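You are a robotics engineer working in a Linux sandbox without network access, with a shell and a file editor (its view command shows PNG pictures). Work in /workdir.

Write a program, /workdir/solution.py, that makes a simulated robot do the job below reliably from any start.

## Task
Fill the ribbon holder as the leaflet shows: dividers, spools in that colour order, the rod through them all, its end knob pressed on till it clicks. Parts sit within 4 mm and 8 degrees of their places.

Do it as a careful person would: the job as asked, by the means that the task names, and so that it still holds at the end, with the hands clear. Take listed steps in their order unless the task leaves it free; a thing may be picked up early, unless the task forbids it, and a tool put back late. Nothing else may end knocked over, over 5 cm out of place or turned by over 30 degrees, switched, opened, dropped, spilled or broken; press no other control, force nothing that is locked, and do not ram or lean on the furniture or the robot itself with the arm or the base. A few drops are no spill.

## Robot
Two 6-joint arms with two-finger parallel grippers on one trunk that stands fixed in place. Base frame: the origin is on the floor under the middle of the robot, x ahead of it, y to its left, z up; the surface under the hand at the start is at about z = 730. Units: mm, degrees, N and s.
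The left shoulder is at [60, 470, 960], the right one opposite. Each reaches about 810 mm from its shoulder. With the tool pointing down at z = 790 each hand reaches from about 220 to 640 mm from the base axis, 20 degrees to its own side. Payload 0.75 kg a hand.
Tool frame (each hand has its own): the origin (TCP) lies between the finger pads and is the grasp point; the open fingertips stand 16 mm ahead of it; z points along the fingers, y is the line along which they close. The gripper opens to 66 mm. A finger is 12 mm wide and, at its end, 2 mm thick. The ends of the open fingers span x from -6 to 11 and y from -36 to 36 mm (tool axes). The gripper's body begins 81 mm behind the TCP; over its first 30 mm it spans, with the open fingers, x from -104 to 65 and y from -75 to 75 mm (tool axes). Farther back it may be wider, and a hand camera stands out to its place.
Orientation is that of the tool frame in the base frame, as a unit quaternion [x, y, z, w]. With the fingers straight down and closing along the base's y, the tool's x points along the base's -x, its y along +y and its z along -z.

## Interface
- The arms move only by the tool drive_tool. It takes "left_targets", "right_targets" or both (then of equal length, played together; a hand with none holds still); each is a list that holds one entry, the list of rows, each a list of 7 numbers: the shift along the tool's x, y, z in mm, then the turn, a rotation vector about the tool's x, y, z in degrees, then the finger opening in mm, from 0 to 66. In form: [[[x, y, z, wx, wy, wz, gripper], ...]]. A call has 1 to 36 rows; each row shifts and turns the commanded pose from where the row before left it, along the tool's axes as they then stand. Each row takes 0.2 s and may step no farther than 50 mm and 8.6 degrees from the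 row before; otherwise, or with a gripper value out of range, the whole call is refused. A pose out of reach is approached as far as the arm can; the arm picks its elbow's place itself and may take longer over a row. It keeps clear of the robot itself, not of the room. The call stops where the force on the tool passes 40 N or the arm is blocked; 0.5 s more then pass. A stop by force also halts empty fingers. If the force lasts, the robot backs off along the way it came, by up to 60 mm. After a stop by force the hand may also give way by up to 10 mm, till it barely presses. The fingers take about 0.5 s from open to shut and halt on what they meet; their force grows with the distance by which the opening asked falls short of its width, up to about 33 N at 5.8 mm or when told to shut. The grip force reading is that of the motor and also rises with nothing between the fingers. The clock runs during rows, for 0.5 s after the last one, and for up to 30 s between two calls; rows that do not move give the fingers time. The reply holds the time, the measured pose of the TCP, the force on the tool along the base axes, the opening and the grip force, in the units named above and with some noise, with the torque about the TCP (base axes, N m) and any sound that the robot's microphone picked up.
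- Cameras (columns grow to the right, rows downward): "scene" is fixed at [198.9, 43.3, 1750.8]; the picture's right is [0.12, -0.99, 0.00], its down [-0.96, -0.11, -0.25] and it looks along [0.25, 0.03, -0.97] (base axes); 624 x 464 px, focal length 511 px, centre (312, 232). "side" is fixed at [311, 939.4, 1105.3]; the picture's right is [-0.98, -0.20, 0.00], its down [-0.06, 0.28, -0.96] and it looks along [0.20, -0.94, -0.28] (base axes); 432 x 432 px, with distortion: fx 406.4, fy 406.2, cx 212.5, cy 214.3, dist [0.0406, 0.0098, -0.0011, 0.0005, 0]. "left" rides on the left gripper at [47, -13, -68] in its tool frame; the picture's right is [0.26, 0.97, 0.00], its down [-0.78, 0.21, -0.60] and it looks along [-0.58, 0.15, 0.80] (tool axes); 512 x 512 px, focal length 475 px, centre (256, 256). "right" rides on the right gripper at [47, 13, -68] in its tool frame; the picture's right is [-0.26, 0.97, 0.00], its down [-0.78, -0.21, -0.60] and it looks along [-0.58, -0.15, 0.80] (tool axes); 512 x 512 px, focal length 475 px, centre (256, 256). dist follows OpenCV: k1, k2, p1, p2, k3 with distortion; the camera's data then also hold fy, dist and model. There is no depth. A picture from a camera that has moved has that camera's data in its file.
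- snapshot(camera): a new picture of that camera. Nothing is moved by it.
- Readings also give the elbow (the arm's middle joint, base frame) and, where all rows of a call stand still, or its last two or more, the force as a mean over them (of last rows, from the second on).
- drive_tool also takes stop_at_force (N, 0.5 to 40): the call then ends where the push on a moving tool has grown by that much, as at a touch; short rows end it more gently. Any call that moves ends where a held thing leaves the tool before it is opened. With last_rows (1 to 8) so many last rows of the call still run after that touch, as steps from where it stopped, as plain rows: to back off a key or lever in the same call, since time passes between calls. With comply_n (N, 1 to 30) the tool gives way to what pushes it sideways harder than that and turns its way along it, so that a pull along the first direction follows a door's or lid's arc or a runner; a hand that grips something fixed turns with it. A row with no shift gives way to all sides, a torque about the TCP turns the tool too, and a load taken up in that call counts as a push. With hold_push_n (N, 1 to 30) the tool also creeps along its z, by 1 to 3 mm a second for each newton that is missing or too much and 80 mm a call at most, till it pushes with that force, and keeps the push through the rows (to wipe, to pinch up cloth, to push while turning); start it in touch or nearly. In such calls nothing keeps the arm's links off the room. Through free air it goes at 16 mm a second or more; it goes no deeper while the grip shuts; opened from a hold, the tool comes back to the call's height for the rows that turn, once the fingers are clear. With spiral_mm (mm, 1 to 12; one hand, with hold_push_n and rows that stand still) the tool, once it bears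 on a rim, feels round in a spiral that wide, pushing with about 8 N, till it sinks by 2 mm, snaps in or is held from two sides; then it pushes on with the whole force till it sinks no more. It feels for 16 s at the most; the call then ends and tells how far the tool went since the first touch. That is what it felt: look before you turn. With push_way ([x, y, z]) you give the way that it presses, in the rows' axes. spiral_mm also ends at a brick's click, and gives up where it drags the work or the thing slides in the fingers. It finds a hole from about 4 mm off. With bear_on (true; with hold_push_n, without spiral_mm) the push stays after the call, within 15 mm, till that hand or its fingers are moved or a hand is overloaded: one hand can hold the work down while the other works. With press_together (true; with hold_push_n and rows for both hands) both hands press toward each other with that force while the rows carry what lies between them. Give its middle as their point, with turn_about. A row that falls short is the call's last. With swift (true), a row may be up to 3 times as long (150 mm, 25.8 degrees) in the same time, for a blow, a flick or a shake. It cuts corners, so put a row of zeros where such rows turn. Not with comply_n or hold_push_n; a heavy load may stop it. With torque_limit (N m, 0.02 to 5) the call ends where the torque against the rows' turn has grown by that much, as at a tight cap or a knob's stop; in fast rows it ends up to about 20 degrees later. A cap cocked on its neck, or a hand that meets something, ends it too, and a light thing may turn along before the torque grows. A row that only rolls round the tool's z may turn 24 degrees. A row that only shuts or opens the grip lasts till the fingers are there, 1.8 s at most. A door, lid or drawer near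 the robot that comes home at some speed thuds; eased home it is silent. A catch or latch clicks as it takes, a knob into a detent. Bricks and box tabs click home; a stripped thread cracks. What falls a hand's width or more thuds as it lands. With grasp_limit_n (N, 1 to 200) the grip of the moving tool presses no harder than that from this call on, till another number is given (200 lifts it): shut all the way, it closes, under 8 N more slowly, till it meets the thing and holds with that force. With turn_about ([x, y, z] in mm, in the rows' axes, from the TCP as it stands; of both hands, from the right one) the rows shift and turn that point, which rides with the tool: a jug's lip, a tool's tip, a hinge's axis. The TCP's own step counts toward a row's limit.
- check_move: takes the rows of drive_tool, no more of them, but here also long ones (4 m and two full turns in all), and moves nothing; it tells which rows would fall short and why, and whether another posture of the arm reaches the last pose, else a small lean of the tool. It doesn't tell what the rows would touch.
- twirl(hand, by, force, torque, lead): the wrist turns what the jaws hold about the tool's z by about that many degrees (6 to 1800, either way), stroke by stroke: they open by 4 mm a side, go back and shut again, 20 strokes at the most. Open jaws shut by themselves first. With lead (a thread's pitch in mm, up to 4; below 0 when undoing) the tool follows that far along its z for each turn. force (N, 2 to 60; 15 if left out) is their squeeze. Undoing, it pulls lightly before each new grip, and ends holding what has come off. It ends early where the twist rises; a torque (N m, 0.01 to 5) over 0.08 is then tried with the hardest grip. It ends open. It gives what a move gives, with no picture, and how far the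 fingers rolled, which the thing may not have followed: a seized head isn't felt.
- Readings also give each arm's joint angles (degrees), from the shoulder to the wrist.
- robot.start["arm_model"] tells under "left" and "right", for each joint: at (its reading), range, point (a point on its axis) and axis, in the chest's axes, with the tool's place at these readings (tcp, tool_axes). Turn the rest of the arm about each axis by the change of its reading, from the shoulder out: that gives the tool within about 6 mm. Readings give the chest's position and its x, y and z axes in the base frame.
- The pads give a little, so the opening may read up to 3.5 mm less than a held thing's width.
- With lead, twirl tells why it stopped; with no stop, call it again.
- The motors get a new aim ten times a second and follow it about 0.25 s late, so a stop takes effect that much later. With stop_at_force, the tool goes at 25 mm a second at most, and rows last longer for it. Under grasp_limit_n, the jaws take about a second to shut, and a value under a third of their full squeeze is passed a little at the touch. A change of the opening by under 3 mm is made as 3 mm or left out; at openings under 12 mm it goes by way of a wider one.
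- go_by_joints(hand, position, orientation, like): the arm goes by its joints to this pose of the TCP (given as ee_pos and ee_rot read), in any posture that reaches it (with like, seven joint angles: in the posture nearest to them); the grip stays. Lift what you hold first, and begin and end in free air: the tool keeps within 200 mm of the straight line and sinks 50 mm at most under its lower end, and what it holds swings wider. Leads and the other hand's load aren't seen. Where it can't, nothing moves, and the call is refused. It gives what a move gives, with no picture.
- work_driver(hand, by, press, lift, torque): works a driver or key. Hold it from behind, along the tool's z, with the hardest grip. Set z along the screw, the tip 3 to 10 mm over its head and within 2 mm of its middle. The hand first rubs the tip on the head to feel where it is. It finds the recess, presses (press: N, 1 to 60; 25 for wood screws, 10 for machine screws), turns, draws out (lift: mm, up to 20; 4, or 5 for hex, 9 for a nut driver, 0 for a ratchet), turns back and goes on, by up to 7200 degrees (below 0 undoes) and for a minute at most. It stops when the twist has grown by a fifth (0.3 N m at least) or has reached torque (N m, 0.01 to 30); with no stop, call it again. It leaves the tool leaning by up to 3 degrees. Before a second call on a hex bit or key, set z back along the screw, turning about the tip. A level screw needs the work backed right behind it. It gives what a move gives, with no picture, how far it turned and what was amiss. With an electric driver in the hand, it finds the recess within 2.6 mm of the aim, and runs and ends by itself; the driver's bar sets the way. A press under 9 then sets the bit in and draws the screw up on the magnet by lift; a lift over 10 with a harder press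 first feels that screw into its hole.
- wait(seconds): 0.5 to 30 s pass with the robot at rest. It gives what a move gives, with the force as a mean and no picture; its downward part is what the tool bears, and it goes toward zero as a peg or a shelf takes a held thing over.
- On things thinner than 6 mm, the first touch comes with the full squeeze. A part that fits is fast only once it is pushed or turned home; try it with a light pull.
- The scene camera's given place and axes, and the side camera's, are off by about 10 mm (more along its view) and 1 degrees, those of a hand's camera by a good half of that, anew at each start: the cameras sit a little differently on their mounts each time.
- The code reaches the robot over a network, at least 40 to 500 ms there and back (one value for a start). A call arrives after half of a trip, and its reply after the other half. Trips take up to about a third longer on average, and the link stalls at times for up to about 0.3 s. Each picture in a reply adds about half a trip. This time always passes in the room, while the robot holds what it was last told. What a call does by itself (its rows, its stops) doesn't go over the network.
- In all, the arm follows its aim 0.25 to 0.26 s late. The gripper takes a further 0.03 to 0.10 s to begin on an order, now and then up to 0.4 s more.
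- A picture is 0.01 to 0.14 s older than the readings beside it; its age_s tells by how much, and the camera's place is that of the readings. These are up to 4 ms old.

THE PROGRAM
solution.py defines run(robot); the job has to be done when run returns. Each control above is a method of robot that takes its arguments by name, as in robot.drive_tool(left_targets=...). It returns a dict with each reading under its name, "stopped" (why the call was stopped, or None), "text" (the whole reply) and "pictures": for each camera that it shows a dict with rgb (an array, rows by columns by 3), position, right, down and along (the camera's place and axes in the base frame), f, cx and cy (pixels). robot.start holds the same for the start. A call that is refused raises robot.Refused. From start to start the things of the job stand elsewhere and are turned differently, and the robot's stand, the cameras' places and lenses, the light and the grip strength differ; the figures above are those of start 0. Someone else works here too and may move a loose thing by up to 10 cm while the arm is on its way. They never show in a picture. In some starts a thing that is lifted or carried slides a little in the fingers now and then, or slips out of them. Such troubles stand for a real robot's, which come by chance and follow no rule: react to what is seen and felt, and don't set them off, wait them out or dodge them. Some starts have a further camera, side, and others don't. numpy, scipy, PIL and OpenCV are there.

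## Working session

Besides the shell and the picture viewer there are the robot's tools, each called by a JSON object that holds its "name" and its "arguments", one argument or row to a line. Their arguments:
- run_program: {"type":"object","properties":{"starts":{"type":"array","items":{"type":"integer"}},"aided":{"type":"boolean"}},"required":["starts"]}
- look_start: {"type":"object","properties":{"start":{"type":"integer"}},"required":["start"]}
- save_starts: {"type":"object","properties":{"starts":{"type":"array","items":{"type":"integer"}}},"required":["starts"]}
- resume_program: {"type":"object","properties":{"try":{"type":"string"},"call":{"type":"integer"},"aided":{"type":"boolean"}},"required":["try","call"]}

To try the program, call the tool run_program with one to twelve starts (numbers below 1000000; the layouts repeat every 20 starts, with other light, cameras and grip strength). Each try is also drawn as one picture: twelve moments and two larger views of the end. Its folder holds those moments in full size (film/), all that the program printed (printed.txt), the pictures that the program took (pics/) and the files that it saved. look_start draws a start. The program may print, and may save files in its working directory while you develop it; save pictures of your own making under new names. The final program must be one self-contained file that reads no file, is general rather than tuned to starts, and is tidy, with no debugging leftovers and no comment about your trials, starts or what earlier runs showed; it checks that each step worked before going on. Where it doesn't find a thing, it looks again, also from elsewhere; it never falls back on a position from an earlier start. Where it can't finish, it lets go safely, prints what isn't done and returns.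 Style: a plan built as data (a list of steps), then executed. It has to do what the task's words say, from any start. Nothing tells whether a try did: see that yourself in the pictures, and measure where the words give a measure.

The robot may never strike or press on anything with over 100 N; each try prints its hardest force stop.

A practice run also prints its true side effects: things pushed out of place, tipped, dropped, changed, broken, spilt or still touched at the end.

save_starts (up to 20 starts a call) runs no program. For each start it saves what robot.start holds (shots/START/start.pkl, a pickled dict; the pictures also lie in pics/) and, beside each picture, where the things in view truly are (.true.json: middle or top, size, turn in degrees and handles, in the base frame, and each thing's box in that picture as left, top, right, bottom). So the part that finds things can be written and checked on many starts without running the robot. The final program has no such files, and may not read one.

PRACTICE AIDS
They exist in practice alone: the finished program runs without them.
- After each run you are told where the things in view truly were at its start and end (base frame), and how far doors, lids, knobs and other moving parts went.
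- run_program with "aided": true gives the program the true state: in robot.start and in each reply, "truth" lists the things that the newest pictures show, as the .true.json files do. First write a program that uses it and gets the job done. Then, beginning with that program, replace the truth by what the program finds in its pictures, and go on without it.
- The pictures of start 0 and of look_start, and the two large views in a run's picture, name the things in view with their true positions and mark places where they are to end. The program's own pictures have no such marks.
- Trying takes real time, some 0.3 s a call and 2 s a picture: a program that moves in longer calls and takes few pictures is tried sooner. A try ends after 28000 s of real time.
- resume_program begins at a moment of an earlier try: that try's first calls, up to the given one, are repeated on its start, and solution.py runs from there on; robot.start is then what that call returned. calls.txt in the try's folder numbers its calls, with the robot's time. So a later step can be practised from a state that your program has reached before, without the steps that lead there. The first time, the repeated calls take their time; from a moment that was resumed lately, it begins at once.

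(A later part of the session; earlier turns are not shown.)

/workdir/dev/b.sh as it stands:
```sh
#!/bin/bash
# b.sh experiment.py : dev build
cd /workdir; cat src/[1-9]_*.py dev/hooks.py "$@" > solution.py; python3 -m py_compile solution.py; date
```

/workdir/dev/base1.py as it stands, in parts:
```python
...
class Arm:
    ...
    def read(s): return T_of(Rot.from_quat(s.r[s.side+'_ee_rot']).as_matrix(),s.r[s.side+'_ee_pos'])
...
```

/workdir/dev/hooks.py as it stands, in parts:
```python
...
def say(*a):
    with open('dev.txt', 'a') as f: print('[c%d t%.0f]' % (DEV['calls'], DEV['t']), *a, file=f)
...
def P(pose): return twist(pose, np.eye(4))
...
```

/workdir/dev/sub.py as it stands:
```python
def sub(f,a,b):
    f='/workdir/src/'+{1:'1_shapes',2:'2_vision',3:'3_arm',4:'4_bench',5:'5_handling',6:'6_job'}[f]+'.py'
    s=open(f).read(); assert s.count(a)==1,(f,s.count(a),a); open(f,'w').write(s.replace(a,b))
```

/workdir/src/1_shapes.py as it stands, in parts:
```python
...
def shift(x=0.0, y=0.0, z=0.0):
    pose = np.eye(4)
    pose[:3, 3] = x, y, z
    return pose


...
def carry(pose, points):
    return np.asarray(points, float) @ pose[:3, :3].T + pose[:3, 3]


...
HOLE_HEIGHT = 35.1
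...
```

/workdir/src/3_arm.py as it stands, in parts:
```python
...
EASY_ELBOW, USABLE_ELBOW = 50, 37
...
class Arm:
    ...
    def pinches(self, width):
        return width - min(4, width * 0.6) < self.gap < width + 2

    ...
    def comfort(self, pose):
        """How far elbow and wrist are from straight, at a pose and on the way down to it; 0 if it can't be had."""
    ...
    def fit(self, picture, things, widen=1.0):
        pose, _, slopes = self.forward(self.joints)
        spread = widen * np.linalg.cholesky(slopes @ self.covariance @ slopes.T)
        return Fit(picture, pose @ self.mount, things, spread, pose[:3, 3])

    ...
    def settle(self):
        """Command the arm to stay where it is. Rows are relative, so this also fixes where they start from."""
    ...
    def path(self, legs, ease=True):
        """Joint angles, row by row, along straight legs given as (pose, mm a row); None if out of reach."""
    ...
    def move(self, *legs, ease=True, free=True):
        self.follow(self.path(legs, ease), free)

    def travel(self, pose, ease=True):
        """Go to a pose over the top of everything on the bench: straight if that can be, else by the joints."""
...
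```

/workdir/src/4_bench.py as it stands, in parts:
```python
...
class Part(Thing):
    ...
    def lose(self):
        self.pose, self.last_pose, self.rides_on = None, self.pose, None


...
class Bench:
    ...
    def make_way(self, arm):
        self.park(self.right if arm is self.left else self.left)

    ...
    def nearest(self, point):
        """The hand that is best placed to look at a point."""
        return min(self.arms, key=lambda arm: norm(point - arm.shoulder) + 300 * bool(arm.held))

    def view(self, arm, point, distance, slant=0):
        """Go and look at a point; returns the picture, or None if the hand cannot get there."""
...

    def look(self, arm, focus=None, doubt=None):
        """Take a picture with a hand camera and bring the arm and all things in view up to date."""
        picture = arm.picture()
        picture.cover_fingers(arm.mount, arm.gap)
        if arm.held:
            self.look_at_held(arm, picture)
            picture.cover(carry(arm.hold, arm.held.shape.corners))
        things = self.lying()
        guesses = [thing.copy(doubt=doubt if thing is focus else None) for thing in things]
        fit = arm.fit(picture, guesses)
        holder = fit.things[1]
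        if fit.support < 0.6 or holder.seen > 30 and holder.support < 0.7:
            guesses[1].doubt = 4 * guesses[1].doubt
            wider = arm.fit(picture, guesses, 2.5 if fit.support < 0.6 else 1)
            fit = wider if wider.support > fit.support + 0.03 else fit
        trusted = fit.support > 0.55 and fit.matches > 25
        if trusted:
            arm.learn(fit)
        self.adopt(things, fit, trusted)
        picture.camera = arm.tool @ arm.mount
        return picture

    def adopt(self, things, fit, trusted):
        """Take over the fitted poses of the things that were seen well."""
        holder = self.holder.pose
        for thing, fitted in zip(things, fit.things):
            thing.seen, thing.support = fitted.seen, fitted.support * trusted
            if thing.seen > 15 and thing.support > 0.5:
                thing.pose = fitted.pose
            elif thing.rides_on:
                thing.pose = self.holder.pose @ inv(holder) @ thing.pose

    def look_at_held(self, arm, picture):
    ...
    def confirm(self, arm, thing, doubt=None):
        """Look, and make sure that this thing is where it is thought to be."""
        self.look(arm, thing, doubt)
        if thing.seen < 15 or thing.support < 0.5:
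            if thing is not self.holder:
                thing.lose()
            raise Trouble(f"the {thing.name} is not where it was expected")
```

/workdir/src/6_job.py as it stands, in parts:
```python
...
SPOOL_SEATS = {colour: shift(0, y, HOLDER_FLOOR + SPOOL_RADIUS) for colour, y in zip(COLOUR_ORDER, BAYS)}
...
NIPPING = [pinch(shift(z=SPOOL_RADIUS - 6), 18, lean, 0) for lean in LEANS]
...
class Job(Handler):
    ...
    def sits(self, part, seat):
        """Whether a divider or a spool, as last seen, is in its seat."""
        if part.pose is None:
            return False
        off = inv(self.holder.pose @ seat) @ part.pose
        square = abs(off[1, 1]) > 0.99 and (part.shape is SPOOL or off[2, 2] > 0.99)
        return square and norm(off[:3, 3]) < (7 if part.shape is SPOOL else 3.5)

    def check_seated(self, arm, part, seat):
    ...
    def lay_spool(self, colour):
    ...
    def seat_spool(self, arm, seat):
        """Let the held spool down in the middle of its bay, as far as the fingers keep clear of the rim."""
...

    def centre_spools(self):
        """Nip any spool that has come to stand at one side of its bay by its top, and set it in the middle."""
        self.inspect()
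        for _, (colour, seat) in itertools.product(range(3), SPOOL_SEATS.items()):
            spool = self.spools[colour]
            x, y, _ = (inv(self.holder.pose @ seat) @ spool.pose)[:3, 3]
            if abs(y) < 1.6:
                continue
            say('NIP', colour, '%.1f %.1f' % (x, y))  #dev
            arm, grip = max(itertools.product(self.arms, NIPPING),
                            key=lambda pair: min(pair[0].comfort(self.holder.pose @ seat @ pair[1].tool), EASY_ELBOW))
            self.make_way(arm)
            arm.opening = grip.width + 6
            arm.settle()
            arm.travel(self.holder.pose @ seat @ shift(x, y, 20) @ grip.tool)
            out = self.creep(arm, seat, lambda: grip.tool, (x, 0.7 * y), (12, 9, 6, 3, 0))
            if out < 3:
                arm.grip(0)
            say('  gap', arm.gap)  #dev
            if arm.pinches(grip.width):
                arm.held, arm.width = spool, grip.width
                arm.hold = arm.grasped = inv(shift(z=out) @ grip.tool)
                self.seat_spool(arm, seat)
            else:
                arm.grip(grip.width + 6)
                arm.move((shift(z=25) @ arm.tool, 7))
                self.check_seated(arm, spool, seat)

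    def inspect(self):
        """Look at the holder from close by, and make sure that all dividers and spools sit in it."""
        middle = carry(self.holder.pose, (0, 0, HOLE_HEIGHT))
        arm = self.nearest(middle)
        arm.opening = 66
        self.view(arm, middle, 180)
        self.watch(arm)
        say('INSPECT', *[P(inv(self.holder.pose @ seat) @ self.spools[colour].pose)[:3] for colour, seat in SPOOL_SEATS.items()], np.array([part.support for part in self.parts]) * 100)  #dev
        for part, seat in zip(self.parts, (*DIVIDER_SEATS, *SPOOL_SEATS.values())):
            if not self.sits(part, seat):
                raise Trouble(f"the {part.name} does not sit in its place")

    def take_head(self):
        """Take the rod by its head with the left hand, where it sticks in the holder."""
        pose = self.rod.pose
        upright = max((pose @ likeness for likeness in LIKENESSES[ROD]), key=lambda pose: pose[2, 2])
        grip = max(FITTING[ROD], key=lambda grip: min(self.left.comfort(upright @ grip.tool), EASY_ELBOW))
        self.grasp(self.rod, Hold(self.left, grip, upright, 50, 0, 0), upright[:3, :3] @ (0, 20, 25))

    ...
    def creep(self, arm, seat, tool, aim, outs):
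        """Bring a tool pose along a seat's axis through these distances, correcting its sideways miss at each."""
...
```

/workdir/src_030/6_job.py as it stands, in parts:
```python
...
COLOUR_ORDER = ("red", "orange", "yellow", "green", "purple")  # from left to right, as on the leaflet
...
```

```bash
cd /workdir && cat src/1_shapes.py
```

```text
"""Fill the ribbon holder: dividers, spools, rod and end knob.

Everything is placed in the bench frame, whose origin is the middle of the mat on
the work board (x away from the robot, y to the left, z up). Units: mm, degrees, N.
Poses are 4x4 matrices. Parts are found by fitting their edges to pictures.
"""
import functools
import itertools
from collections import deque, namedtuple

import cv2
import numpy as np
from numpy.linalg import inv, norm
from scipy.spatial.transform import Rotation


class Trouble(Exception):
    """A step did not work out."""


# ------------------------------------------------------------------ poses

def frame(rotation, position):
    pose = np.eye(4)
    pose[:3, :3] = Rotation.from_matrix(rotation).as_matrix()
    pose[:3, 3] = position
    return pose


def shift(x=0.0, y=0.0, z=0.0):
    pose = np.eye(4)
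    pose[:3, 3] = x, y, z
    return pose


def turn(x=0.0, y=0.0, z=0.0):
    pose = np.eye(4)
    pose[:3, :3] = cv2.Rodrigues(np.radians([x, y, z], dtype=float))[0]
    return pose


def carry(pose, points):
    return np.asarray(points, float) @ pose[:3, :3].T + pose[:3, 3]


def twist(to, start):
    """Shift and rotation vector, in outer axes, that lead from one pose to another."""
    spin = Rotation.from_matrix(to[:3, :3] @ start[:3, :3].T).as_rotvec(degrees=True)
    return np.r_[to[:3, 3] - start[:3, 3], spin]


def nudge(pose, step, pivot=None):
    """The pose after a twist about a pivot (by default its own origin)."""
    pivot = pose[:3, 3] if pivot is None else pivot
    return shift(*(pivot + step[:3])) @ turn(*step[3:]) @ shift(*-pivot) @ pose


def unit(vectors):
    return vectors / (norm(vectors, axis=-1, keepdims=True) + 1e-12)


# ------------------------------------------------------------------ shapes

class Shape:
    """Edges to look for in pictures, and convex solids that hide them."""

    SPACING = 1.0

    def __init__(self):
        self.strokes, self.solids, self.drums, self.corners = [], [], [], []

    def line(self, a, b, drawn=True):
        a, b = np.array(a, float), np.array(b, float)
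        count = max(1, round(norm(b - a) / self.SPACING) - 1)
        share = (np.arange(count)[:, None] + 1) / (count + 1)
        self.strokes.append((a + share * (b - a), np.tile(unit(b - a), (count, 1)), np.zeros((count, 3)), drawn))

    def loop(self, corners):
        for a, b in zip(corners, np.roll(corners, 1, axis=0)):
            self.line(a, b)

    def ring(self, centre, radius, axis=1, flush=True):
        """A circle. One that lies flush in a face is of no use when that face is seen at a graze."""
        angle = np.arange(0, 2 * np.pi, self.SPACING / radius)[:, None]
        u, v = np.eye(3)[(axis + 1) % 3], np.eye(3)[(axis + 2) % 3]
        self.strokes.append((centre + radius * (np.cos(angle) * u + np.sin(angle) * v),
                             np.cos(angle) * v - np.sin(angle) * u, np.tile(flush * np.eye(3)[axis], (len(angle), 1)), True))

    def prism(self, outline, axis, low, high, edged=True):
        near, far = (np.insert(np.array(outline, float), axis, end, 1) for end in (low, high))
        way = np.eye(3)[axis]
        normals = np.vstack([unit(np.cross(np.roll(near, -1, 0) - near, way)), way, way])
        anchors = np.vstack([near, near[:1], far[:1]])
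        normals *= np.sign(((anchors - (near + far).mean(0) / 2) * normals).sum(1))[:, None]
        self.solids.append((normals, (normals * anchors).sum(1)))
        self.corners += [near, far]
        for i in range(len(near) if edged else 0):
            for a, b in ((near[i], near[i - 1]), (far[i], far[i - 1]), (near[i], far[i])):
                self.line(a, b, drawn=False)

    def box(self, x, y, z):
        self.prism([(x[0], y[0]), (x[1], y[0]), (x[1], y[1]), (x[0], y[1])], 2, *z)

    def drum(self, radius, low, high, axis=1, rims=()):
        angle = np.arange(20) * np.pi / 10
        self.prism(radius * np.c_[np.cos(angle), np.sin(angle)], axis, low, high, edged=False)
        way = np.eye(3)[axis]
        self.drums.append((way, radius, np.arange(low + 1, high - 0.5, self.SPACING)))
        for place, rim in rims:
            self.ring(way * place, rim, axis, flush=rim < 0.9 * radius)

    def finish(self):
        """Drop the edges that lie inside the shape or between flush faces."""
        points, ways, faces = (np.vstack([stroke[k] for stroke in self.strokes]) for k in range(3))
        drawn = np.concatenate([np.full(len(stroke[0]), stroke[3]) for stroke in self.strokes])
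        u = unit(np.cross(ways, [0.31, 0.57, 0.76]))[:, None]
        angle = np.arange(36)[:, None] * np.pi / 18
        probes = points[:, None] + 0.1 * (np.cos(angle) * u + np.sin(angle) * np.cross(ways[:, None], u))
        inside = np.zeros(probes.shape[:2], bool)
        for normals, offsets in self.solids:
            inside |= (probes @ normals.T <= offsets + 1e-6).all(-1)
        filled = inside.sum(1)
        keep = drawn | ((abs(filled - 18) > 1) & (filled < 35))
        self.points, self.ways, self.faces = points[keep], ways[keep], faces[keep]
        self.corners = np.vstack(self.corners or [self.points])
        self.middle = (self.corners.min(0) + self.corners.max(0)) / 2
        self.radius = norm(self.corners - self.middle, axis=1).max()
        return self

    def edges(self, eye):
        """Points on the edges and their directions, with the outlines of round faces."""
        plain = abs((unit(eye - self.points) * self.faces).sum(1)) >= 0.22 * self.faces.sum(1)
        points, ways = [self.points[plain]], [self.ways[plain]]
        for way, radius, places in self.drums:
            out = eye - way * (eye @ way)
            ratio = min(radius / norm(out), 0.99)
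            for side in (-1, 1):
                offset = ratio * unit(out) + side * np.sqrt(1 - ratio ** 2) * np.cross(way, unit(out))
                points.append(places[:, None] * way + radius * offset)
                ways.append(np.tile(way, (len(places), 1)))
        return np.vstack(points), np.vstack(ways)

    def depths(self, points):
        """How deep points lie inside the shape; below 0 for those outside."""
        return np.max([(offsets - points @ normals.T).min(1) for normals, offsets in self.solids], axis=0)

    def meets(self, points, margins):
        """Whether any of these points comes within its margin of the shape."""
        near = norm(points - self.middle, axis=1) < self.radius + margins
        return near.any() and (self.depths(points[near]) > -margins[near]).any()

    def hides(self, eye, points):
        rays = points - eye
        hidden = np.zeros(len(points), bool)
        near = np.flatnonzero(norm(np.cross(unit(rays), self.middle - eye), axis=1) < self.radius)
        for normals, offsets in self.solids if len(near) else ():
            slope = rays[near] @ normals.T + 1e-12
            reach = (offsets - 0.08 - normals @ eye) / slope
            hidden[near] |= np.where(slope < 0, reach, 0).max(1) < np.where(slope > 0, reach, 1).min(1)
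        return hidden


BOARD_X, BOARD_Y = (-215.2, 133.5), (-360, 360)
MAT_X, MAT_Y, MAT_TOP = 65.4, 105, 0.8
HOLDER_END, HOLDER_WALL, HOLDER_FLOOR, HOLDER_SIDE, HOLDER_TOP = 76, 7.9, 8, 25.8, 53
HOLE_HEIGHT = 35.1
GROOVES = (42, 14, -14, -42)
BAYS = (56, 28, 0, -28, -56)
RACK_X, RACK_SLOTS = 40, (-190, -230, -270, -310)
RAILS_X, RAILS_Y = -110, (-330, -70)
STAND_X, STAND_Y, STAND_HEIGHT = -130, 200, 18.5
DIVIDER_HEIGHT = 41
SPOOL_RADIUS, SPOOL_HALF = 27, 9
ROD_SHAFT, ROD_TIP = 142, 164
KNOB_RADIUS, KNOB_HEIGHT = 10.8, 18  # the rod's head is as large
KNOB_LIP = 4.2  # how far from home the knob's catch begins
FINGER_END = 16


def board_shape():
    """The work board with its mat, divider rack, spool rails and rod stand."""
    shape = Shape()
    (x0, x1), (y0, y1) = BOARD_X, BOARD_Y
    shape.loop([(x0, y0, 0), (x1, y0, 0), (x1, y1, 0), (x0, y1, 0)])
    shape.loop([(x * MAT_X, y * MAT_Y, MAT_TOP) for x, y in ((-1, -1), (1, -1), (1, 1), (-1, 1))])
    ends = [RACK_SLOTS[0] + 15] + [y + gap for y in RACK_SLOTS for gap in (2.8, -2.8)] + [RACK_SLOTS[-1] - 15]
    for side in (-1, 1):
        for high, low in zip(ends[::2], ends[1::2]):
            shape.box((RACK_X + side * 14, RACK_X + side * 26), (low, high), (0, 13.8))
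        shape.box((RAILS_X + side * 19.2, RAILS_X + side * 28.8), RAILS_Y, (0, 6.3))
        for y in (STAND_Y - 50, STAND_Y + 50):
            shape.box((STAND_X + side * 5.2, STAND_X + side * 15), (y - 4, y + 4), (0, 20))
    return shape.finish()


def holder_shape():
    """Origin under its middle; the rod runs along y and enters at the +y end."""
    shape = Shape()
    inner = HOLDER_END - HOLDER_WALL
    ends = [inner] + [y + gap for y in GROOVES for gap in (2.6, -2.6)] + [-inner]
    for side, hole in ((1, 5.4), (-1, 3.6)):
        faces = sorted([side * inner, side * HOLDER_END])
        shape.prism([(-36, 0), (36, 0), (36, 47.9), (0, HOLDER_TOP), (-36, 47.9)], 1, *faces)
        for y in faces:
            shape.ring((0, y, HOLE_HEIGHT), hole)
        shape.box((side * 31.9, side * 36), (-inner, inner), (0, HOLDER_SIDE))
        for high, low in zip(ends[::2], ends[1::2]):
            shape.box((side * 28, side * 31.9), (low, high), (HOLDER_FLOOR, HOLDER_SIDE))
    shape.box((-31.9, 31.9), (-inner, inner), (0, HOLDER_FLOOR))
    return shape.finish()


def divider_shape():
    """Origin in the middle of its lower edge; its faces look along y."""
    shape = Shape()
    top = DIVIDER_HEIGHT - 0.3
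    shape.prism([(-30.9, 0), (30.9, 0), (30.9, 29.7), (20, top), (-20, top), (-30.9, 29.7)], 1, -1.95, 1.95)
    for y in (-1.95, 1.95):
        shape.ring((0, y, 26.8), 6.2)
    return shape.finish()


def spool_shape():
    """Origin in its middle; its axis is y."""
    shape = Shape()
    shape.drum(26, -7.9, 7.9)
    for side in (-1, 1):
        face = side * SPOOL_HALF
        rims = [(face, rim) for rim in (SPOOL_RADIUS, 23, 15.1, 7.9)] + [(side * 7.9, SPOOL_RADIUS)]
        shape.drum(SPOOL_RADIUS, *sorted([side * 7.9, face]), rims=rims)
    return shape.finish()


def rod_shape():
    """Origin under its head; the tip points along -y."""
    shape = Shape()
    shape.drum(11, 1.5, 16, rims=[(0.4, 10.6), (16.5, 10.7)])
    shape.drum(4.5, -ROD_SHAFT + 1, 1.5)
    shape.drum(2.9, -ROD_TIP + 2, -ROD_SHAFT - 1, rims=[(-ROD_TIP + 1, 2.2)])
    return shape.finish()


def knob_shape():
    """Origin at the mouth of its hole; the dome looks along z."""
    shape = Shape()
    shape.drum(KNOB_RADIUS, 0, 16.7, axis=2, rims=[(-0.1, 3.4), (0.2, 10.7), (16.7, 10.72)])
    return shape.finish()


def finger_corner(opening, side, back, near, outer):
    """A corner of a finger's cross-section, so far back from its end (tool frame)."""
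    x = 5.05 + 0.19 * back if near else -5.05 - 0.358 * back
    y = opening / 2 + 0.1 * back + outer * (1.85 + 0.347 * back)
    return np.array([x, side * y, FINGER_END - back])


def fingers_shape(opening):
    """The edges of both fingers that stand out against the background."""
    shape = Shape()
    for side in (-1, 1):
        shape.line(finger_corner(opening, side, 0, False, 0), finger_corner(opening, side, 0, True, 0))
        for near in (False, True):
            shape.line(*(finger_corner(opening, side, back, near, near) for back in (0, 50)))
    return shape.finish()


@functools.cache
def hand_points(opening):
    """Points that outline the fingers, their slide and what stands out on both sides of it (tool frame)."""
    fingers = itertools.product((-1, 1), range(0, 67, 6), (0, 1), (0, 1))
    slide = itertools.product(range(-33, 34, 11), range(-75, 76, 15), (-78, -110))
    camera = itertools.product((40, 52, 65), range(-28, 29, 14), (-64, -84))
    housing = itertools.product(range(-104, -40, 12), range(-24, 25, 12), (-88, -125))
    return np.array([*(finger_corner(opening, *corner) for corner in fingers), *slide, *camera, *housing], float)


BOARD, HOLDER, DIVIDER = board_shape(), holder_shape(), divider_shape()
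SPOOL, ROD, KNOB = spool_shape(), rod_shape(), knob_shape()
```

```bash
cd /workdir && f=runs/036_start60/dev.txt; grep -nE "CHECKPOINT|INSPECT|TROUBLE" $f | cut -c1-220 | tail -14; awk '/CHECKPOINT centre_spools/{p=1} p && /look/' $f | sed -E 's/dtool \[[^]]*\]//; s/HELD.*//; s/d[1-4]:[0-9]+\/[0-9.]+ //g' | awk 'NR%2==0' | cut -c1-200 | head -40
```

```text
355:[c542 t810] CHECKPOINT fit_knob
358:[c549 t828] INSPECT [ 0.9  2.1 -0.6] [-2.8  0.4 -1.2] [ 2.2 14.6 -4.9] [ 2.5 -0.4 -0.8] [ 2.4 -0.9 -1.7] [ 73.   70.8  57.7  71.5  71.8  92.7  34.5  82.6  83.3  15.6 100. ]
359:[c549 t828] TROUBLE check that the spools are still centred the yellow spool does not sit in its place
363:[c555 t839] INSPECT [ 1.   1.7 -0.8] [-1.5  0.2 -0.3] [ 2.2 14.6 -4.9] [ 2.1 -0.2 -0.3] [ 1.6 -0.6 -0.7] [76.3 78.9 62.9 69.3 77.1 96.1 36.6 85.2 85.7 12.8 80. ]
364:[c555 t839] TROUBLE check that the spools are still centred the yellow spool does not sit in its place
368:[c561 t850] INSPECT [ 1.   1.7 -1. ] [-3.5 -0.   0.1] [ 2.2 14.6 -4.9] [ 2.  -0.1  0. ] [ 1.1 -0.3 -0.2] [76.5 77.3 59.8 71.1 82.8 92.1 34.4 88.  86.2  8.  66.7]
369:[c561 t850] TROUBLE check that the spools are still centred the yellow spool does not sit in its place
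373:[c567 t860] INSPECT [ 1.1  1.7 -1.1] [-1.9  0.   0.6] [ 2.2 14.6 -4.9] [ 1.8 -0.   0.2] [ 1.1 -0.2 -0. ] [70.5 71.8 55.7 77.3 83.  94.2 38.6 81.8 88.9 14.6 80. ]
374:[c567 t860] TROUBLE check that the spools are still centred the yellow spool does not sit in its place
378:[c573 t870] INSPECT [ 1.1  1.5 -1.3] [-3.6 -0.1  0.6] [ 2.2 14.6 -4.9] [ 1.8 -0.   0.3] [ 0.9 -0.1  0.1] [70.8 76.  57.9 73.7 84.6 93.6 35.8 85.2 89.8 14.1 80. ]
379:[c573 t870] TROUBLE check that the spools are still centred the yellow spool does not sit in its place
383:[c579 t880] INSPECT [ 1.   1.3 -1.3] [-3.7 -0.1  0.6] [ 2.2 14.6 -4.9] [1.7 0.  0.4] [0.7 0.  0.3] [77.5 83.1 65.5 73.4 86.2 91.8 34.8 88.3 84.8  8.  66.7]
384:[c579 t880] TROUBLE check that the spools are still centred the yellow spool does not sit in its place
385:[c581 t886] CHECKPOINT stand_clear
[c440 t666]   look l n619 sup0.76  board:223/0.86 holder:253/0.69 red:24/0.79 orange:29/0.86 yellow:25/0.88 green:20/0.90 purple:19/0.47 rod:122/0.73 knob:21/0.81 
[c447 t676]   look l n395 sup0.68  board:39/0.96 holder:356/0.65 red:76/0.63 orange:51/0.65 yellow:56/0.51 green:56/0.67 purple:42/0.65 
[c451 t680]   look l n363 sup0.68  board:34/0.97 holder:329/0.66 red:78/0.71 orange:38/0.57 yellow:45/0.58 green:56/0.71 purple:38/0.74 
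[c455 t684]   look l n374 sup0.66  board:36/0.83 holder:338/0.64 red:81/0.80 orange:42/0.52 yellow:41/0.67 green:58/0.61 purple:44/0.56 
[c459 t688]   look l n392 sup0.72  board:34/0.88 holder:358/0.70 red:78/0.86 orange:50/0.66 yellow:46/0.87 green:66/0.64 purple:45/0.58 
[c463 t692]   look l n384 sup0.74  board:33/0.76 holder:351/0.74 red:79/0.81 orange:63/0.75 yellow:28/0.96 green:66/0.58 purple:54/0.64 
[c467 t696]   look l n412 sup0.75  board:45/0.89 holder:367/0.74 red:87/0.81 orange:65/0.71 yellow:34/0.94 green:74/0.57 purple:54/0.71 
[c471 t699]   look l n461 sup0.81  board:71/0.90 holder:390/0.79 red:95/0.84 orange:71/0.77 yellow:35/0.89 green:85/0.68 purple:61/0.78 
[c475 t703]   look l n494 sup0.83  board:110/0.96 holder:384/0.80 red:95/0.85 orange:77/0.74 yellow:31/0.94 green:93/0.68 purple:52/0.84 
[c479 t707]   look l n546 sup0.83  board:136/0.99 holder:410/0.78 red:110/0.87 orange:78/0.78 yellow:32/0.84 green:97/0.65 purple:54/0.78 
[c483 t711]   look l n603 sup0.81  board:145/0.99 holder:458/0.75 red:107/0.76 orange:84/0.82 yellow:44/0.89 green:100/0.59 purple:51/0.65 
[c487 t714]   look l n603 sup0.82  board:106/0.96 holder:497/0.79 red:88/0.98 orange:84/0.82 yellow:46/0.83 green:110/0.54 purple:51/0.69 
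[c500 t741]   look r n140 sup0.94  board:92/1.00 knob:48/0.81 
[c510 t766]   look r n342 sup0.89  board:241/0.89 holder:101/0.88 
[c517 t780]   look l n1002 sup0.82  board:141/0.93 holder:861/0.80 red:194/0.92 orange:114/0.75 yellow:49/0.92 green:120/0.55 purple:37/0.86 rod:86/0.64 
[c524 t786]   look r n366 sup0.91  board:233/0.88 holder:133/0.96 purple:40/0.93 
[c542 t810]   look r n368 sup0.94  board:156/0.96 holder:212/0.92 purple:48/0.92 knob:50/0.96 
[c549 t828]   look l n1261 sup0.78  board:208/0.86 holder:1053/0.76 red:70/0.72 orange:113/0.93 yellow:59/0.34 green:152/0.83 purple:137/0.83 rod:34/0.16 
[c555 t839]   look l n1241 sup0.80  board:189/0.89 holder:1052/0.78 red:63/0.77 orange:119/0.96 yellow:59/0.37 green:131/0.85 purple:148/0.86 rod:33/0.13 
[c561 t850]   look l n1239 sup0.80  board:191/0.89 holder:1048/0.79 red:62/0.83 orange:117/0.92 yellow:59/0.34 green:130/0.88 purple:157/0.86 rod:28/0.08 
[c567 t860]   look l n1263 sup0.80  board:194/0.91 holder:1069/0.78 red:63/0.83 orange:121/0.94 yellow:60/0.39 green:148/0.82 purple:145/0.89 rod:34/0.15 
[c573 t870]   look l n1257 sup0.80  board:193/0.90 holder:1064/0.78 red:63/0.85 orange:118/0.94 yellow:60/0.36 green:142/0.85 purple:148/0.90 rod:34/0.14 
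[c579 t880]   look l n1235 sup0.81  board:189/0.94 holder:1046/0.79 red:58/0.86 orange:117/0.92 yellow:63/0.35 green:127/0.88 purple:159/0.85 rod:26/0.08 
```

```bash
cd /workdir && ls runs/036_start60/v54*.jpg && cat dev/v.py | head -20
```

```text
runs/036_start60/v542.jpg
runs/036_start60/v548.jpg
runs/036_start60/v549.jpg
import sys,glob,cv2,numpy as np,re
# v.py run cols scale [first last | list]
sys.path.insert(0,'/workdir/dev');from dbg import sheet
fs=sorted(glob.glob('/workdir/runs/'+sys.argv[1]+'/v*.jpg'),key=lambda f:int(re.findall(r'v(\d+)',f)[-1]));n=[int(re.findall(r'v(\d+)',f)[-1]) for f in fs]
sel=[]
for a in sys.argv[4:] or ['0-9999']:
    lo,hi=(a.split('-')*2)[:2];sel+=[f for f,k in zip(fs,n) if int(lo)<=k<=int(hi)]
sheet([cv2.imread(f) for f in sel],int(sys.argv[2]),sc=float(sys.argv[3]))
```

View /workdir/runs/036_start60/v549.jpg

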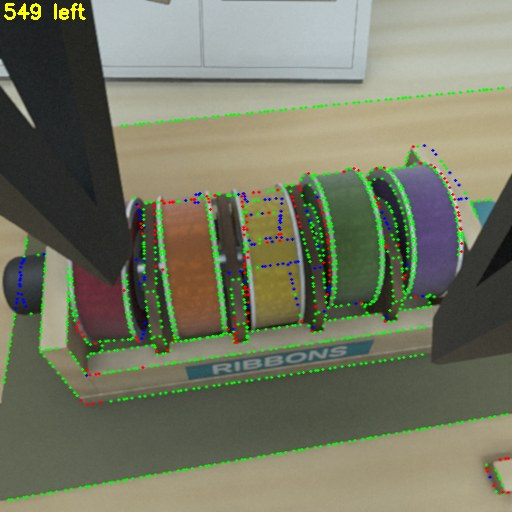

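```bash
cd /workdir && f=runs/036_start60/dev.txt; awk '/SEATED rod/{p=1} p' $f | sed -E 's/d[1-4]:[0-9]+\/[0-9.]+ //g; s/(red|orange|yellow|green|purple):[0-9]+\/[0-9.]+ //g' | grep -v creep | cut -c1-190 | head -40; grep -h "SEATED rod" runs/03[46]_*/dev.txt | cut -c1-90
```

```text
[c492 t719] SEATED rod [ 1.   0.3 -0.5  0.1 -0.  -0.2]
[c492 t719] CHECKPOINT thread_rod
[c492 t719] route knob right width 22 open 50 ease 58 tool [-145.1    5.6   18.3   30.4   25.5  -96.5] grip [ 5.4  0.  18.3  0.  35.   0. ] spot None
[c500 t741]   look r n140 sup0.94 dtool [ 3.1  6.4  5.8 -0.2  0.3  0.2] board:92/1.00 knob:48/0.81 
[c502 t743]   look r n69 sup0.91 dtool [-0.1  0.9 -0.1 -0.1 -0.9  0.1] knob:69/0.91 
[c502 t743]   miss [ 0.5 -0.1  0.9 -0.8 -0.1 -0.5]
[c504 t745]   gap 20.5 27.7 [ 0.5 -0.3 -1.   0.1  0.  -0.2]
[c510 t766]   look r n342 sup0.89 dtool [ 2.9 -3.7 -4.3  1.   0.1 -0.2] board:241/0.89 holder:101/0.88 HELD 42/0.95 [-0.8  0.2 -0.9  0.8  0.2 -0. ]
[c515 t777]   look l n1131 sup0.75 dtool [-1.7  0.9  0.1  0.  -0.4  0.1] board:265/0.88 holder:866/0.71 rod:62/0.65 
[c517 t780]   look l n1002 sup0.82 dtool [-0.4  0.4  0.  -0.1 -0.   0. ] board:141/0.93 holder:861/0.80 rod:86/0.64 
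[c517 t780]   miss [-0.2  0.8 -1.2 -0.2 -0.1  0.2]
[c519 t782]   gap 20.5 27.0 [-0.5  0.9  0.   0.1  0.  -0. ]
[c519 t782] CHECKPOINT both
[c521 t783]   look r n353 sup0.91 dtool [ 1.7  5.1 -0.4 -0.1 -0.2  0.2] board:235/0.89 holder:118/0.94 HELD 40/1.00 [-0.  -0.1  0.3  0.1  0.6  0.1]
[c524 t786]   look r n366 sup0.91 dtool [ 0.8  1.3  0.1 -0.1 -0.   0. ] board:233/0.88 holder:133/0.96 HELD 39/0.97 [ 0.1 -0.1 -0.3  0.6 -0.3  0.1]
[c527 t788]   look r n373 sup0.94 dtool [ 0.8  0.9  0.3 -0.1 -0.   0.1] board:233/0.90 holder:140/0.99 HELD 39/0.97 [ 0.1 -0.  -0.1  0.2  0.   0. ]
[c529 t792]   KNOB [0. 0.] out 4.2 [-0.  -0.3  1.  -0.1 -0.1  0. ]
[c529 t792] CHECKPOINT started
[c531 t795]   PRESS 15 False [ 0.1 -0.2  0.5  0.2 -0.  -0.2] [ 0.5 -0.1  0.5  0.3 -0.3  0.1] closed 0.2 [-5.2  5.3 -1.6] [ 5.4  1.1 -2.9]
[c532 t797]   TEXT None ['heard: snap']
[c532 t797]   PRESS 18 True [-0.5 -1.9  0.7  0.2 -0.1 -0.5] [-0.7 -0.2  0.1 -0.1  0.1  0.2] closed 1.6 [ 1.3  2.5 -2.3] [-1.1 -3.1 -1. ]
[c533 t799]   PULL 0.2
[c542 t810]   look r n368 sup0.94 dtool [ 0.6  1.1  0.  -0.1 -0.  -0.1] board:156/0.96 holder:212/0.92 knob:50/0.96 
[c542 t810] SEATED knob [-0.1  0.6  1.9  0.1 -0.8 -0. ] 50 0.95509714 holder [ 0.6  0.6  0.8  0.   0.  -1. ]
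[c542 t810] CHECKPOINT fit_knob
[c548 t828]   look l n1260 sup0.74 dtool [-3.2 -0.4  0.8 -0.2 -0.2 -0.1] board:207/0.87 holder:1053/0.71 rod:34/0.23 
[c549 t828]   look l n1261 sup0.78 dtool [-0.2 -0.3 -0.2  0.1  0.   0. ] board:208/0.86 holder:1053/0.76 rod:34/0.16 
[c549 t828] INSPECT [ 0.9  2.1 -0.6] [-2.8  0.4 -1.2] [ 2.2 14.6 -4.9] [ 2.5 -0.4 -0.8] [ 2.4 -0.9 -1.7] [ 73.   70.8  57.7  71.5  71.8  92.7  34.5  82.6  83.3  15.6 100. ]
[c549 t828] TROUBLE check that the spools are still centred the yellow spool does not sit in its place
[c552 t834] find_holder [-0.5 -2.6  0.8  0.   0.  -0.2] 0.7751886
[c554 t839]   look l n1247 sup0.79 dtool [-0.2 -0.2  0.   0.1 -0.  -0. ] board:190/0.88 holder:1057/0.77 rod:32/0.12 
[c555 t839]   look l n1241 sup0.80 dtool [-0.  -0.  -0.1  0.   0.   0. ] board:189/0.89 holder:1052/0.78 rod:33/0.13 
[c555 t839] INSPECT [ 1.   1.7 -0.8] [-1.5  0.2 -0.3] [ 2.2 14.6 -4.9] [ 2.1 -0.2 -0.3] [ 1.6 -0.6 -0.7] [76.3 78.9 62.9 69.3 77.1 96.1 36.6 85.2 85.7 12.8 80. ]
[c555 t839] TROUBLE check that the spools are still centred the yellow spool does not sit in its place
[c558 t844] find_holder [-0.6 -1.6  0.8  0.   0.  -0.1] 0.81447184
[c560 t850]   look l n1246 sup0.81 dtool [-0.4  0.3  0.2 -0.  -0.  -0. ] board:190/0.90 holder:1056/0.79 rod:28/0.13 
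[c561 t850]   look l n1239 sup0.80 dtool [-0.   0.  -0.1  0.   0.   0. ] board:191/0.89 holder:1048/0.79 rod:28/0.08 
[c561 t850] INSPECT [ 1.   1.7 -1. ] [-3.5 -0.   0.1] [ 2.2 14.6 -4.9] [ 2.  -0.1  0. ] [ 1.1 -0.3 -0.2] [76.5 77.3 59.8 71.1 82.8 92.1 34.4 88.  86.2  8.  66.7]
[c561 t850] TROUBLE check that the spools are still centred the yellow spool does not sit in its place
[c564 t855] find_holder [-0.4 -1.7  0.8  0.   0.  -0.2] 0.81763136
[c394 t670] SEATED rod [ 1.   2.  -1.2 -0.1 -0.  -0.1]
[c283 t443] SEATED rod [-0.6  0.4 -0.7  0.1  0.  -0. ]
[c407 t710] SEATED rod [-0.2 -0.2 -0.9 -0.2 -0.   0.1]
[c378 t618] SEATED rod [-0.7 -0.1 -0.9  0.1  0.   0.1]
[c331 t565] SEATED rod [ 1.   0.8 -0.8  0.2  0.  -0.2]
[c365 t646] SEATED rod [-0.4  0.  -0.8  0.1  0.   0. ]
[c422 t671] SEATED rod [ 0.3  0.4 -0.4  0.  -0.  -0.2]
[c396 t644] SEATED rod [-0.3 -0.  -0.8 -0.1  0.  -0.1]
[c393 t634] SEATED rod [ 0.1 -0.1 -0.7  0.  -0.  -0.2]
[c368 t589] SEATED rod [-0.3  0.4 -0.5  0.   0.  -0.1]
[c450 t682] SEATED rod [ 0.1  0.2 -0.7  0.1  0.  -0.1]
[c456 t691] SEATED rod [-0.3 -0.1 -0.8  0.   0.   0.1]
[c404 t646] SEATED rod [-0.   0.  -0.8  0.  -0.   0.2]
[c422 t701] SEATED rod [ 0.9  0.6 -0.8  0.   0.  -0.3]
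[c492 t719] SEATED rod [ 1.   0.3 -0.5  0.1 -0.  -0.2]
```

```bash
cd /workdir && python3 dev/v.py 036_start60 3 0.8 490-522
```

```text
(no output)
```

View /workdir/tmp/a.png

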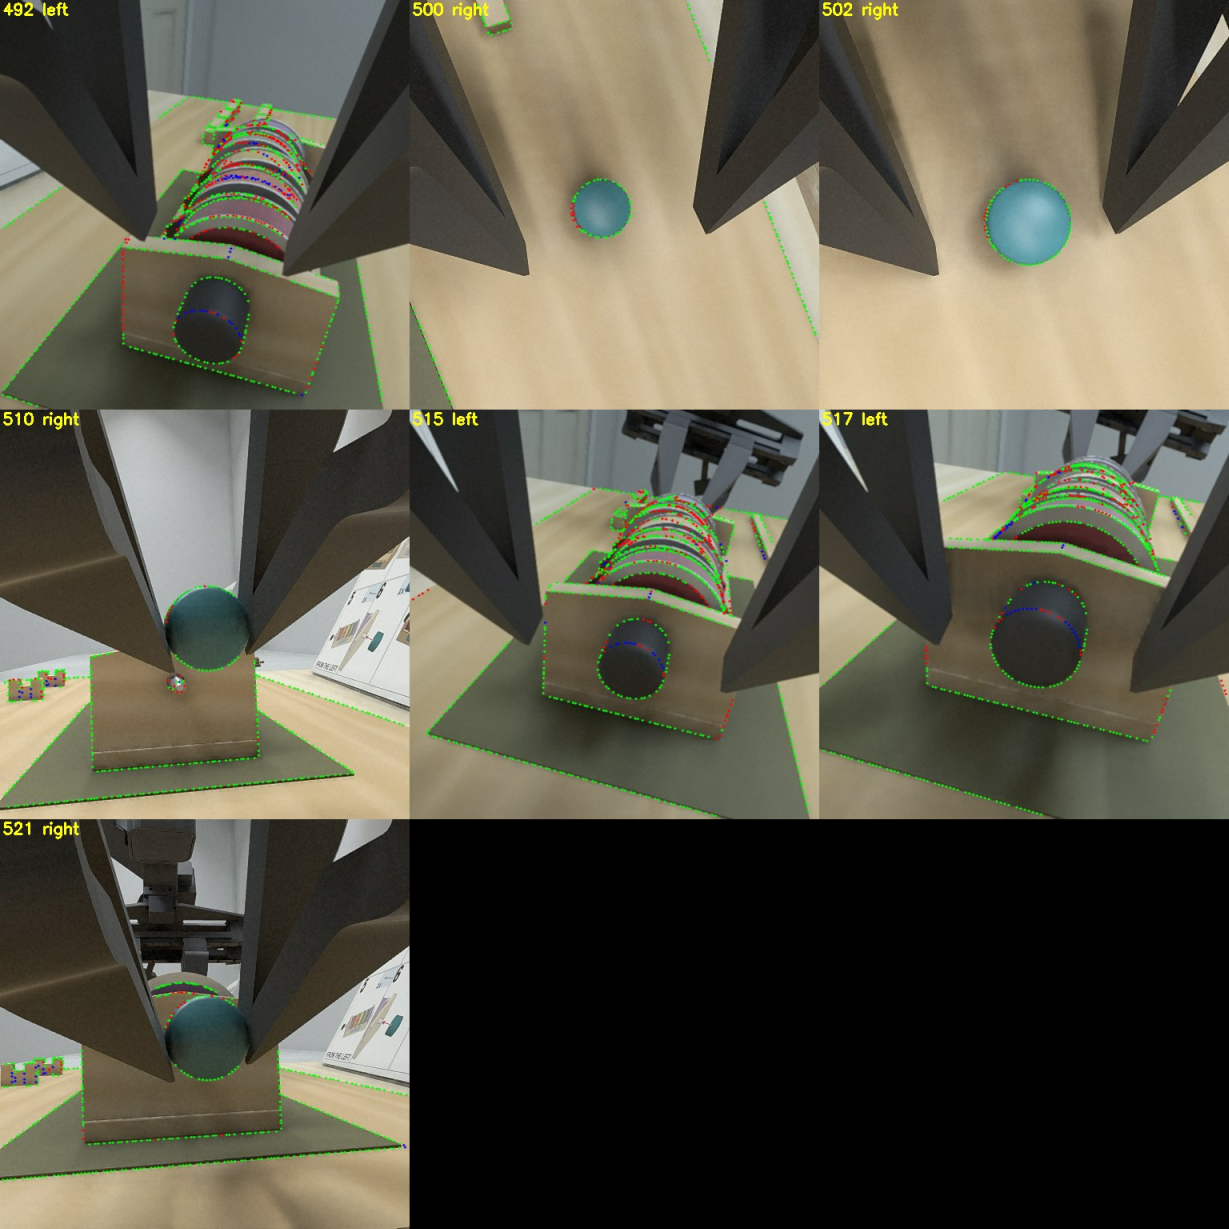

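```bash
cd /workdir && cp -r src src_036 && cat > /tmp/ed.py <<'EOF'
import sys; sys.path.insert(0,'/workdir/dev')
from sub import sub
sub(4,'''    def look(self, arm, focus=None, doubt=None):
        """Take a picture with a hand camera and bring the arm and all things in view up to date."""
''','''    def look(self, arm, focus=(), doubt=None):
        """Take a picture with a hand camera and bring the arm and the things in view up to date."""
''')
sub(4,"doubt if thing is focus else None","doubt if thing in focus else None")
sub(4,"self.adopt(things, fit, trusted)","self.adopt(things, fit, trusted, focus)")
sub(4,'''    def adopt(self, things, fit, trusted):
        """Take over the fitted poses of the things that were seen well."""
        holder = self.holder.pose
        for thing, fitted in zip(things, fit.things):
            thing.seen, thing.support = fitted.seen, fitted.support * trusted
            if thing.seen > 15 and thing.support > 0.5:
                thing.pose = fitted.pose
            elif thing.rides_on:
                thing.pose = self.holder.pose @ inv(holder) @ thing.pose
''','''    def adopt(self, things, fit, trusted, focus):
        """Take over the poses of what was seen well. Parts in the holder only follow it, unless they are in focus."""
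        riders = {part: inv(self.holder.pose) @ part.pose for part in self.parts if part.rides_on}
        for thing, fitted in zip(things, fit.things):
            thing.seen, thing.support = fitted.seen, fitted.support * trusted
            if thing.seen > 15 and thing.support > 0.5 and (thing in focus or thing not in riders):
                thing.pose = fitted.pose
                riders.pop(thing, None)
        for part, place in riders.items():
            part.pose = self.holder.pose @ place
''')
sub(4,"self.look(arm, thing, doubt)","self.look(arm, [thing], doubt)")
s=open('/workdir/src/6_job.py').read()
a=s.index('    def centre_spools(self):'); b=s.index('    def take_head(self):')
s=s[:a]+'''    def centre_spools(self):
        """Look at the spools from close by, and set any that stands at one side of its bay in the middle."""
        if not self.rod.rides_on:
            for colour in COLOUR_ORDER:
                self.lay_spool(colour)
        middle = carry(self.holder.pose, (0, 0, HOLE_HEIGHT))
        arm = self.nearest(middle)
        arm.opening = 66
        self.view(arm, middle, 180)
        self.look(arm, self.spools.values(), (2, 2, 0.5, 0.3, 0, 1.5))
        say('INSPECT', *[P(inv(self.holder.pose @ seat) @ self.spools[colour].pose)[:3] for colour, seat in SPOOL_SEATS.items() if self.spools[colour].pose is not None], np.array([part.support for part in self.parts]) * 100)  #dev
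        for colour, spool in self.spools.items():
            if spool.support < 0.5 or not self.sits(spool, SPOOL_SEATS[colour]):
                self.check_seated(arm, spool, SPOOL_SEATS[colour])
        for _, colour in itertools.product(range(3), COLOUR_ORDER):
            spool, seat = self.spools[colour], SPOOL_SEATS[colour]
            x, y, _ = (inv(self.holder.pose @ seat) @ spool.pose)[:3, 3]
            if abs(y) > 1.6:
                say('NIP', colour, '%.1f %.1f' % (x, y))  #dev
                self.nip(spool, seat, x, y)

    def nip(self, spool, seat, x, y):
        """Take a spool that stands so far from its seat by its top, and seat it anew."""
        arm, grip = max(itertools.product(self.arms, NIPPING),
                        key=lambda pair: min(pair[0].comfort(self.holder.pose @ seat @ pair[1].tool), EASY_ELBOW))
        self.make_way(arm)
        arm.opening = grip.width + 6
        arm.settle()
        arm.travel(self.holder.pose @ seat @ shift(x, y, 20) @ grip.tool)
        out = self.creep(arm, seat, lambda: grip.tool, (x, 0.7 * y), (12, 9, 6, 3, 0))
        if out < 3:
            arm.grip(0)
        say('  gap', arm.gap)  #dev
        if arm.pinches(grip.width):
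            arm.held, arm.width = spool, grip.width
            arm.hold = arm.grasped = inv(shift(z=out) @ grip.tool)
            self.seat_spool(arm, seat)
        else:
            arm.grip(grip.width + 6)
            arm.move((shift(z=25) @ arm.tool, 7))
            self.check_seated(arm, spool, seat)

'''+s[b:]
open('/workdir/src/6_job.py','w').write(s)
EOF
python3 /tmp/ed.py && grep -n "lost.pose\|rides_on" src/*.py | cut -c1-170
```

```text
src/2_vision.py:91:    def __init__(self, name, shape, pose, doubt=(0, 0, 0, 0, 0, 0), hinge=None, rides_on=None):
src/2_vision.py:93:        self.doubt, self.hinge, self.rides_on = np.array(doubt, float), hinge, rides_on
src/2_vision.py:99:                     self.doubt if doubt is None else doubt, self.hinge, self.rides_on)
src/2_vision.py:124:        self.moves = np.array([[False] + [mover is None or mover.name in (thing.name, thing.rides_on) for thing in things]
src/3_arm.py:198:            lost.pose, lost.last_pose = None, self.tool @ self.hold
src/4_bench.py:32:        self.pose, self.last_pose, self.rides_on = None, self.pose, None
src/4_bench.py:127:        return [part for part in self.parts if not part.rides_on and all(arm.held is not part for arm in self.arms)]
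src/4_bench.py:184:        things = [self.holder] + [part for part in self.lying() if part.rides_on]
src/4_bench.py:302:        riders = {part: inv(self.holder.pose) @ part.pose for part in self.parts if part.rides_on}
src/5_handling.py:167:        part.rides_on = None
src/6_job.py:55:        part.pose, part.rides_on = self.holder.pose @ seat, self.holder.name
src/6_job.py:64:            part.rides_on = None
src/6_job.py:71:            divider.rides_on = self.holder.name
src/6_job.py:99:            spool.rides_on = self.holder.name
src/6_job.py:133:        if not self.rod.rides_on:
src/6_job.py:209:        rod.rides_on = self.holder.name
src/6_job.py:294:        self.knob.rides_on, self.knob.doubt = self.holder.name, np.r_[0.5, 1, 0.5, 0.5, 0, 0.5]
src/6_job.py:303:            if arm.held and arm.held.rides_on:
src/6_job.py:333:                self.knob.rides_on = self.holder.name
```

```bash
cd /workdir && cat > /tmp/ed.py <<'EOF'
import sys; sys.path.insert(0,'/workdir/dev')
from sub import sub
sub(3,"            lost.pose, lost.last_pose = None, self.tool @ self.hold\n","            lost.pose = self.tool @ self.hold\n            lost.lose()\n")
sub(6,"        if not self.rod.rides_on:\n","        if not self.clicked:\n")
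sub(6,"""                arm.held = None
                arm.grip(arm.width + 14)""","""                arm.held.pose, arm.held = arm.tool @ arm.hold, None
                arm.grip(arm.width + 14)""")
sub(4,"        self.pose, self.last_pose, self.rides_on = None, self.pose, None\n","        self.pose, self.last_pose, self.rides_on = None, self.pose, None\n")
EOF
python3 /tmp/ed.py && dev/b.sh dev/full.py
```

```text
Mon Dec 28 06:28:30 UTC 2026
```

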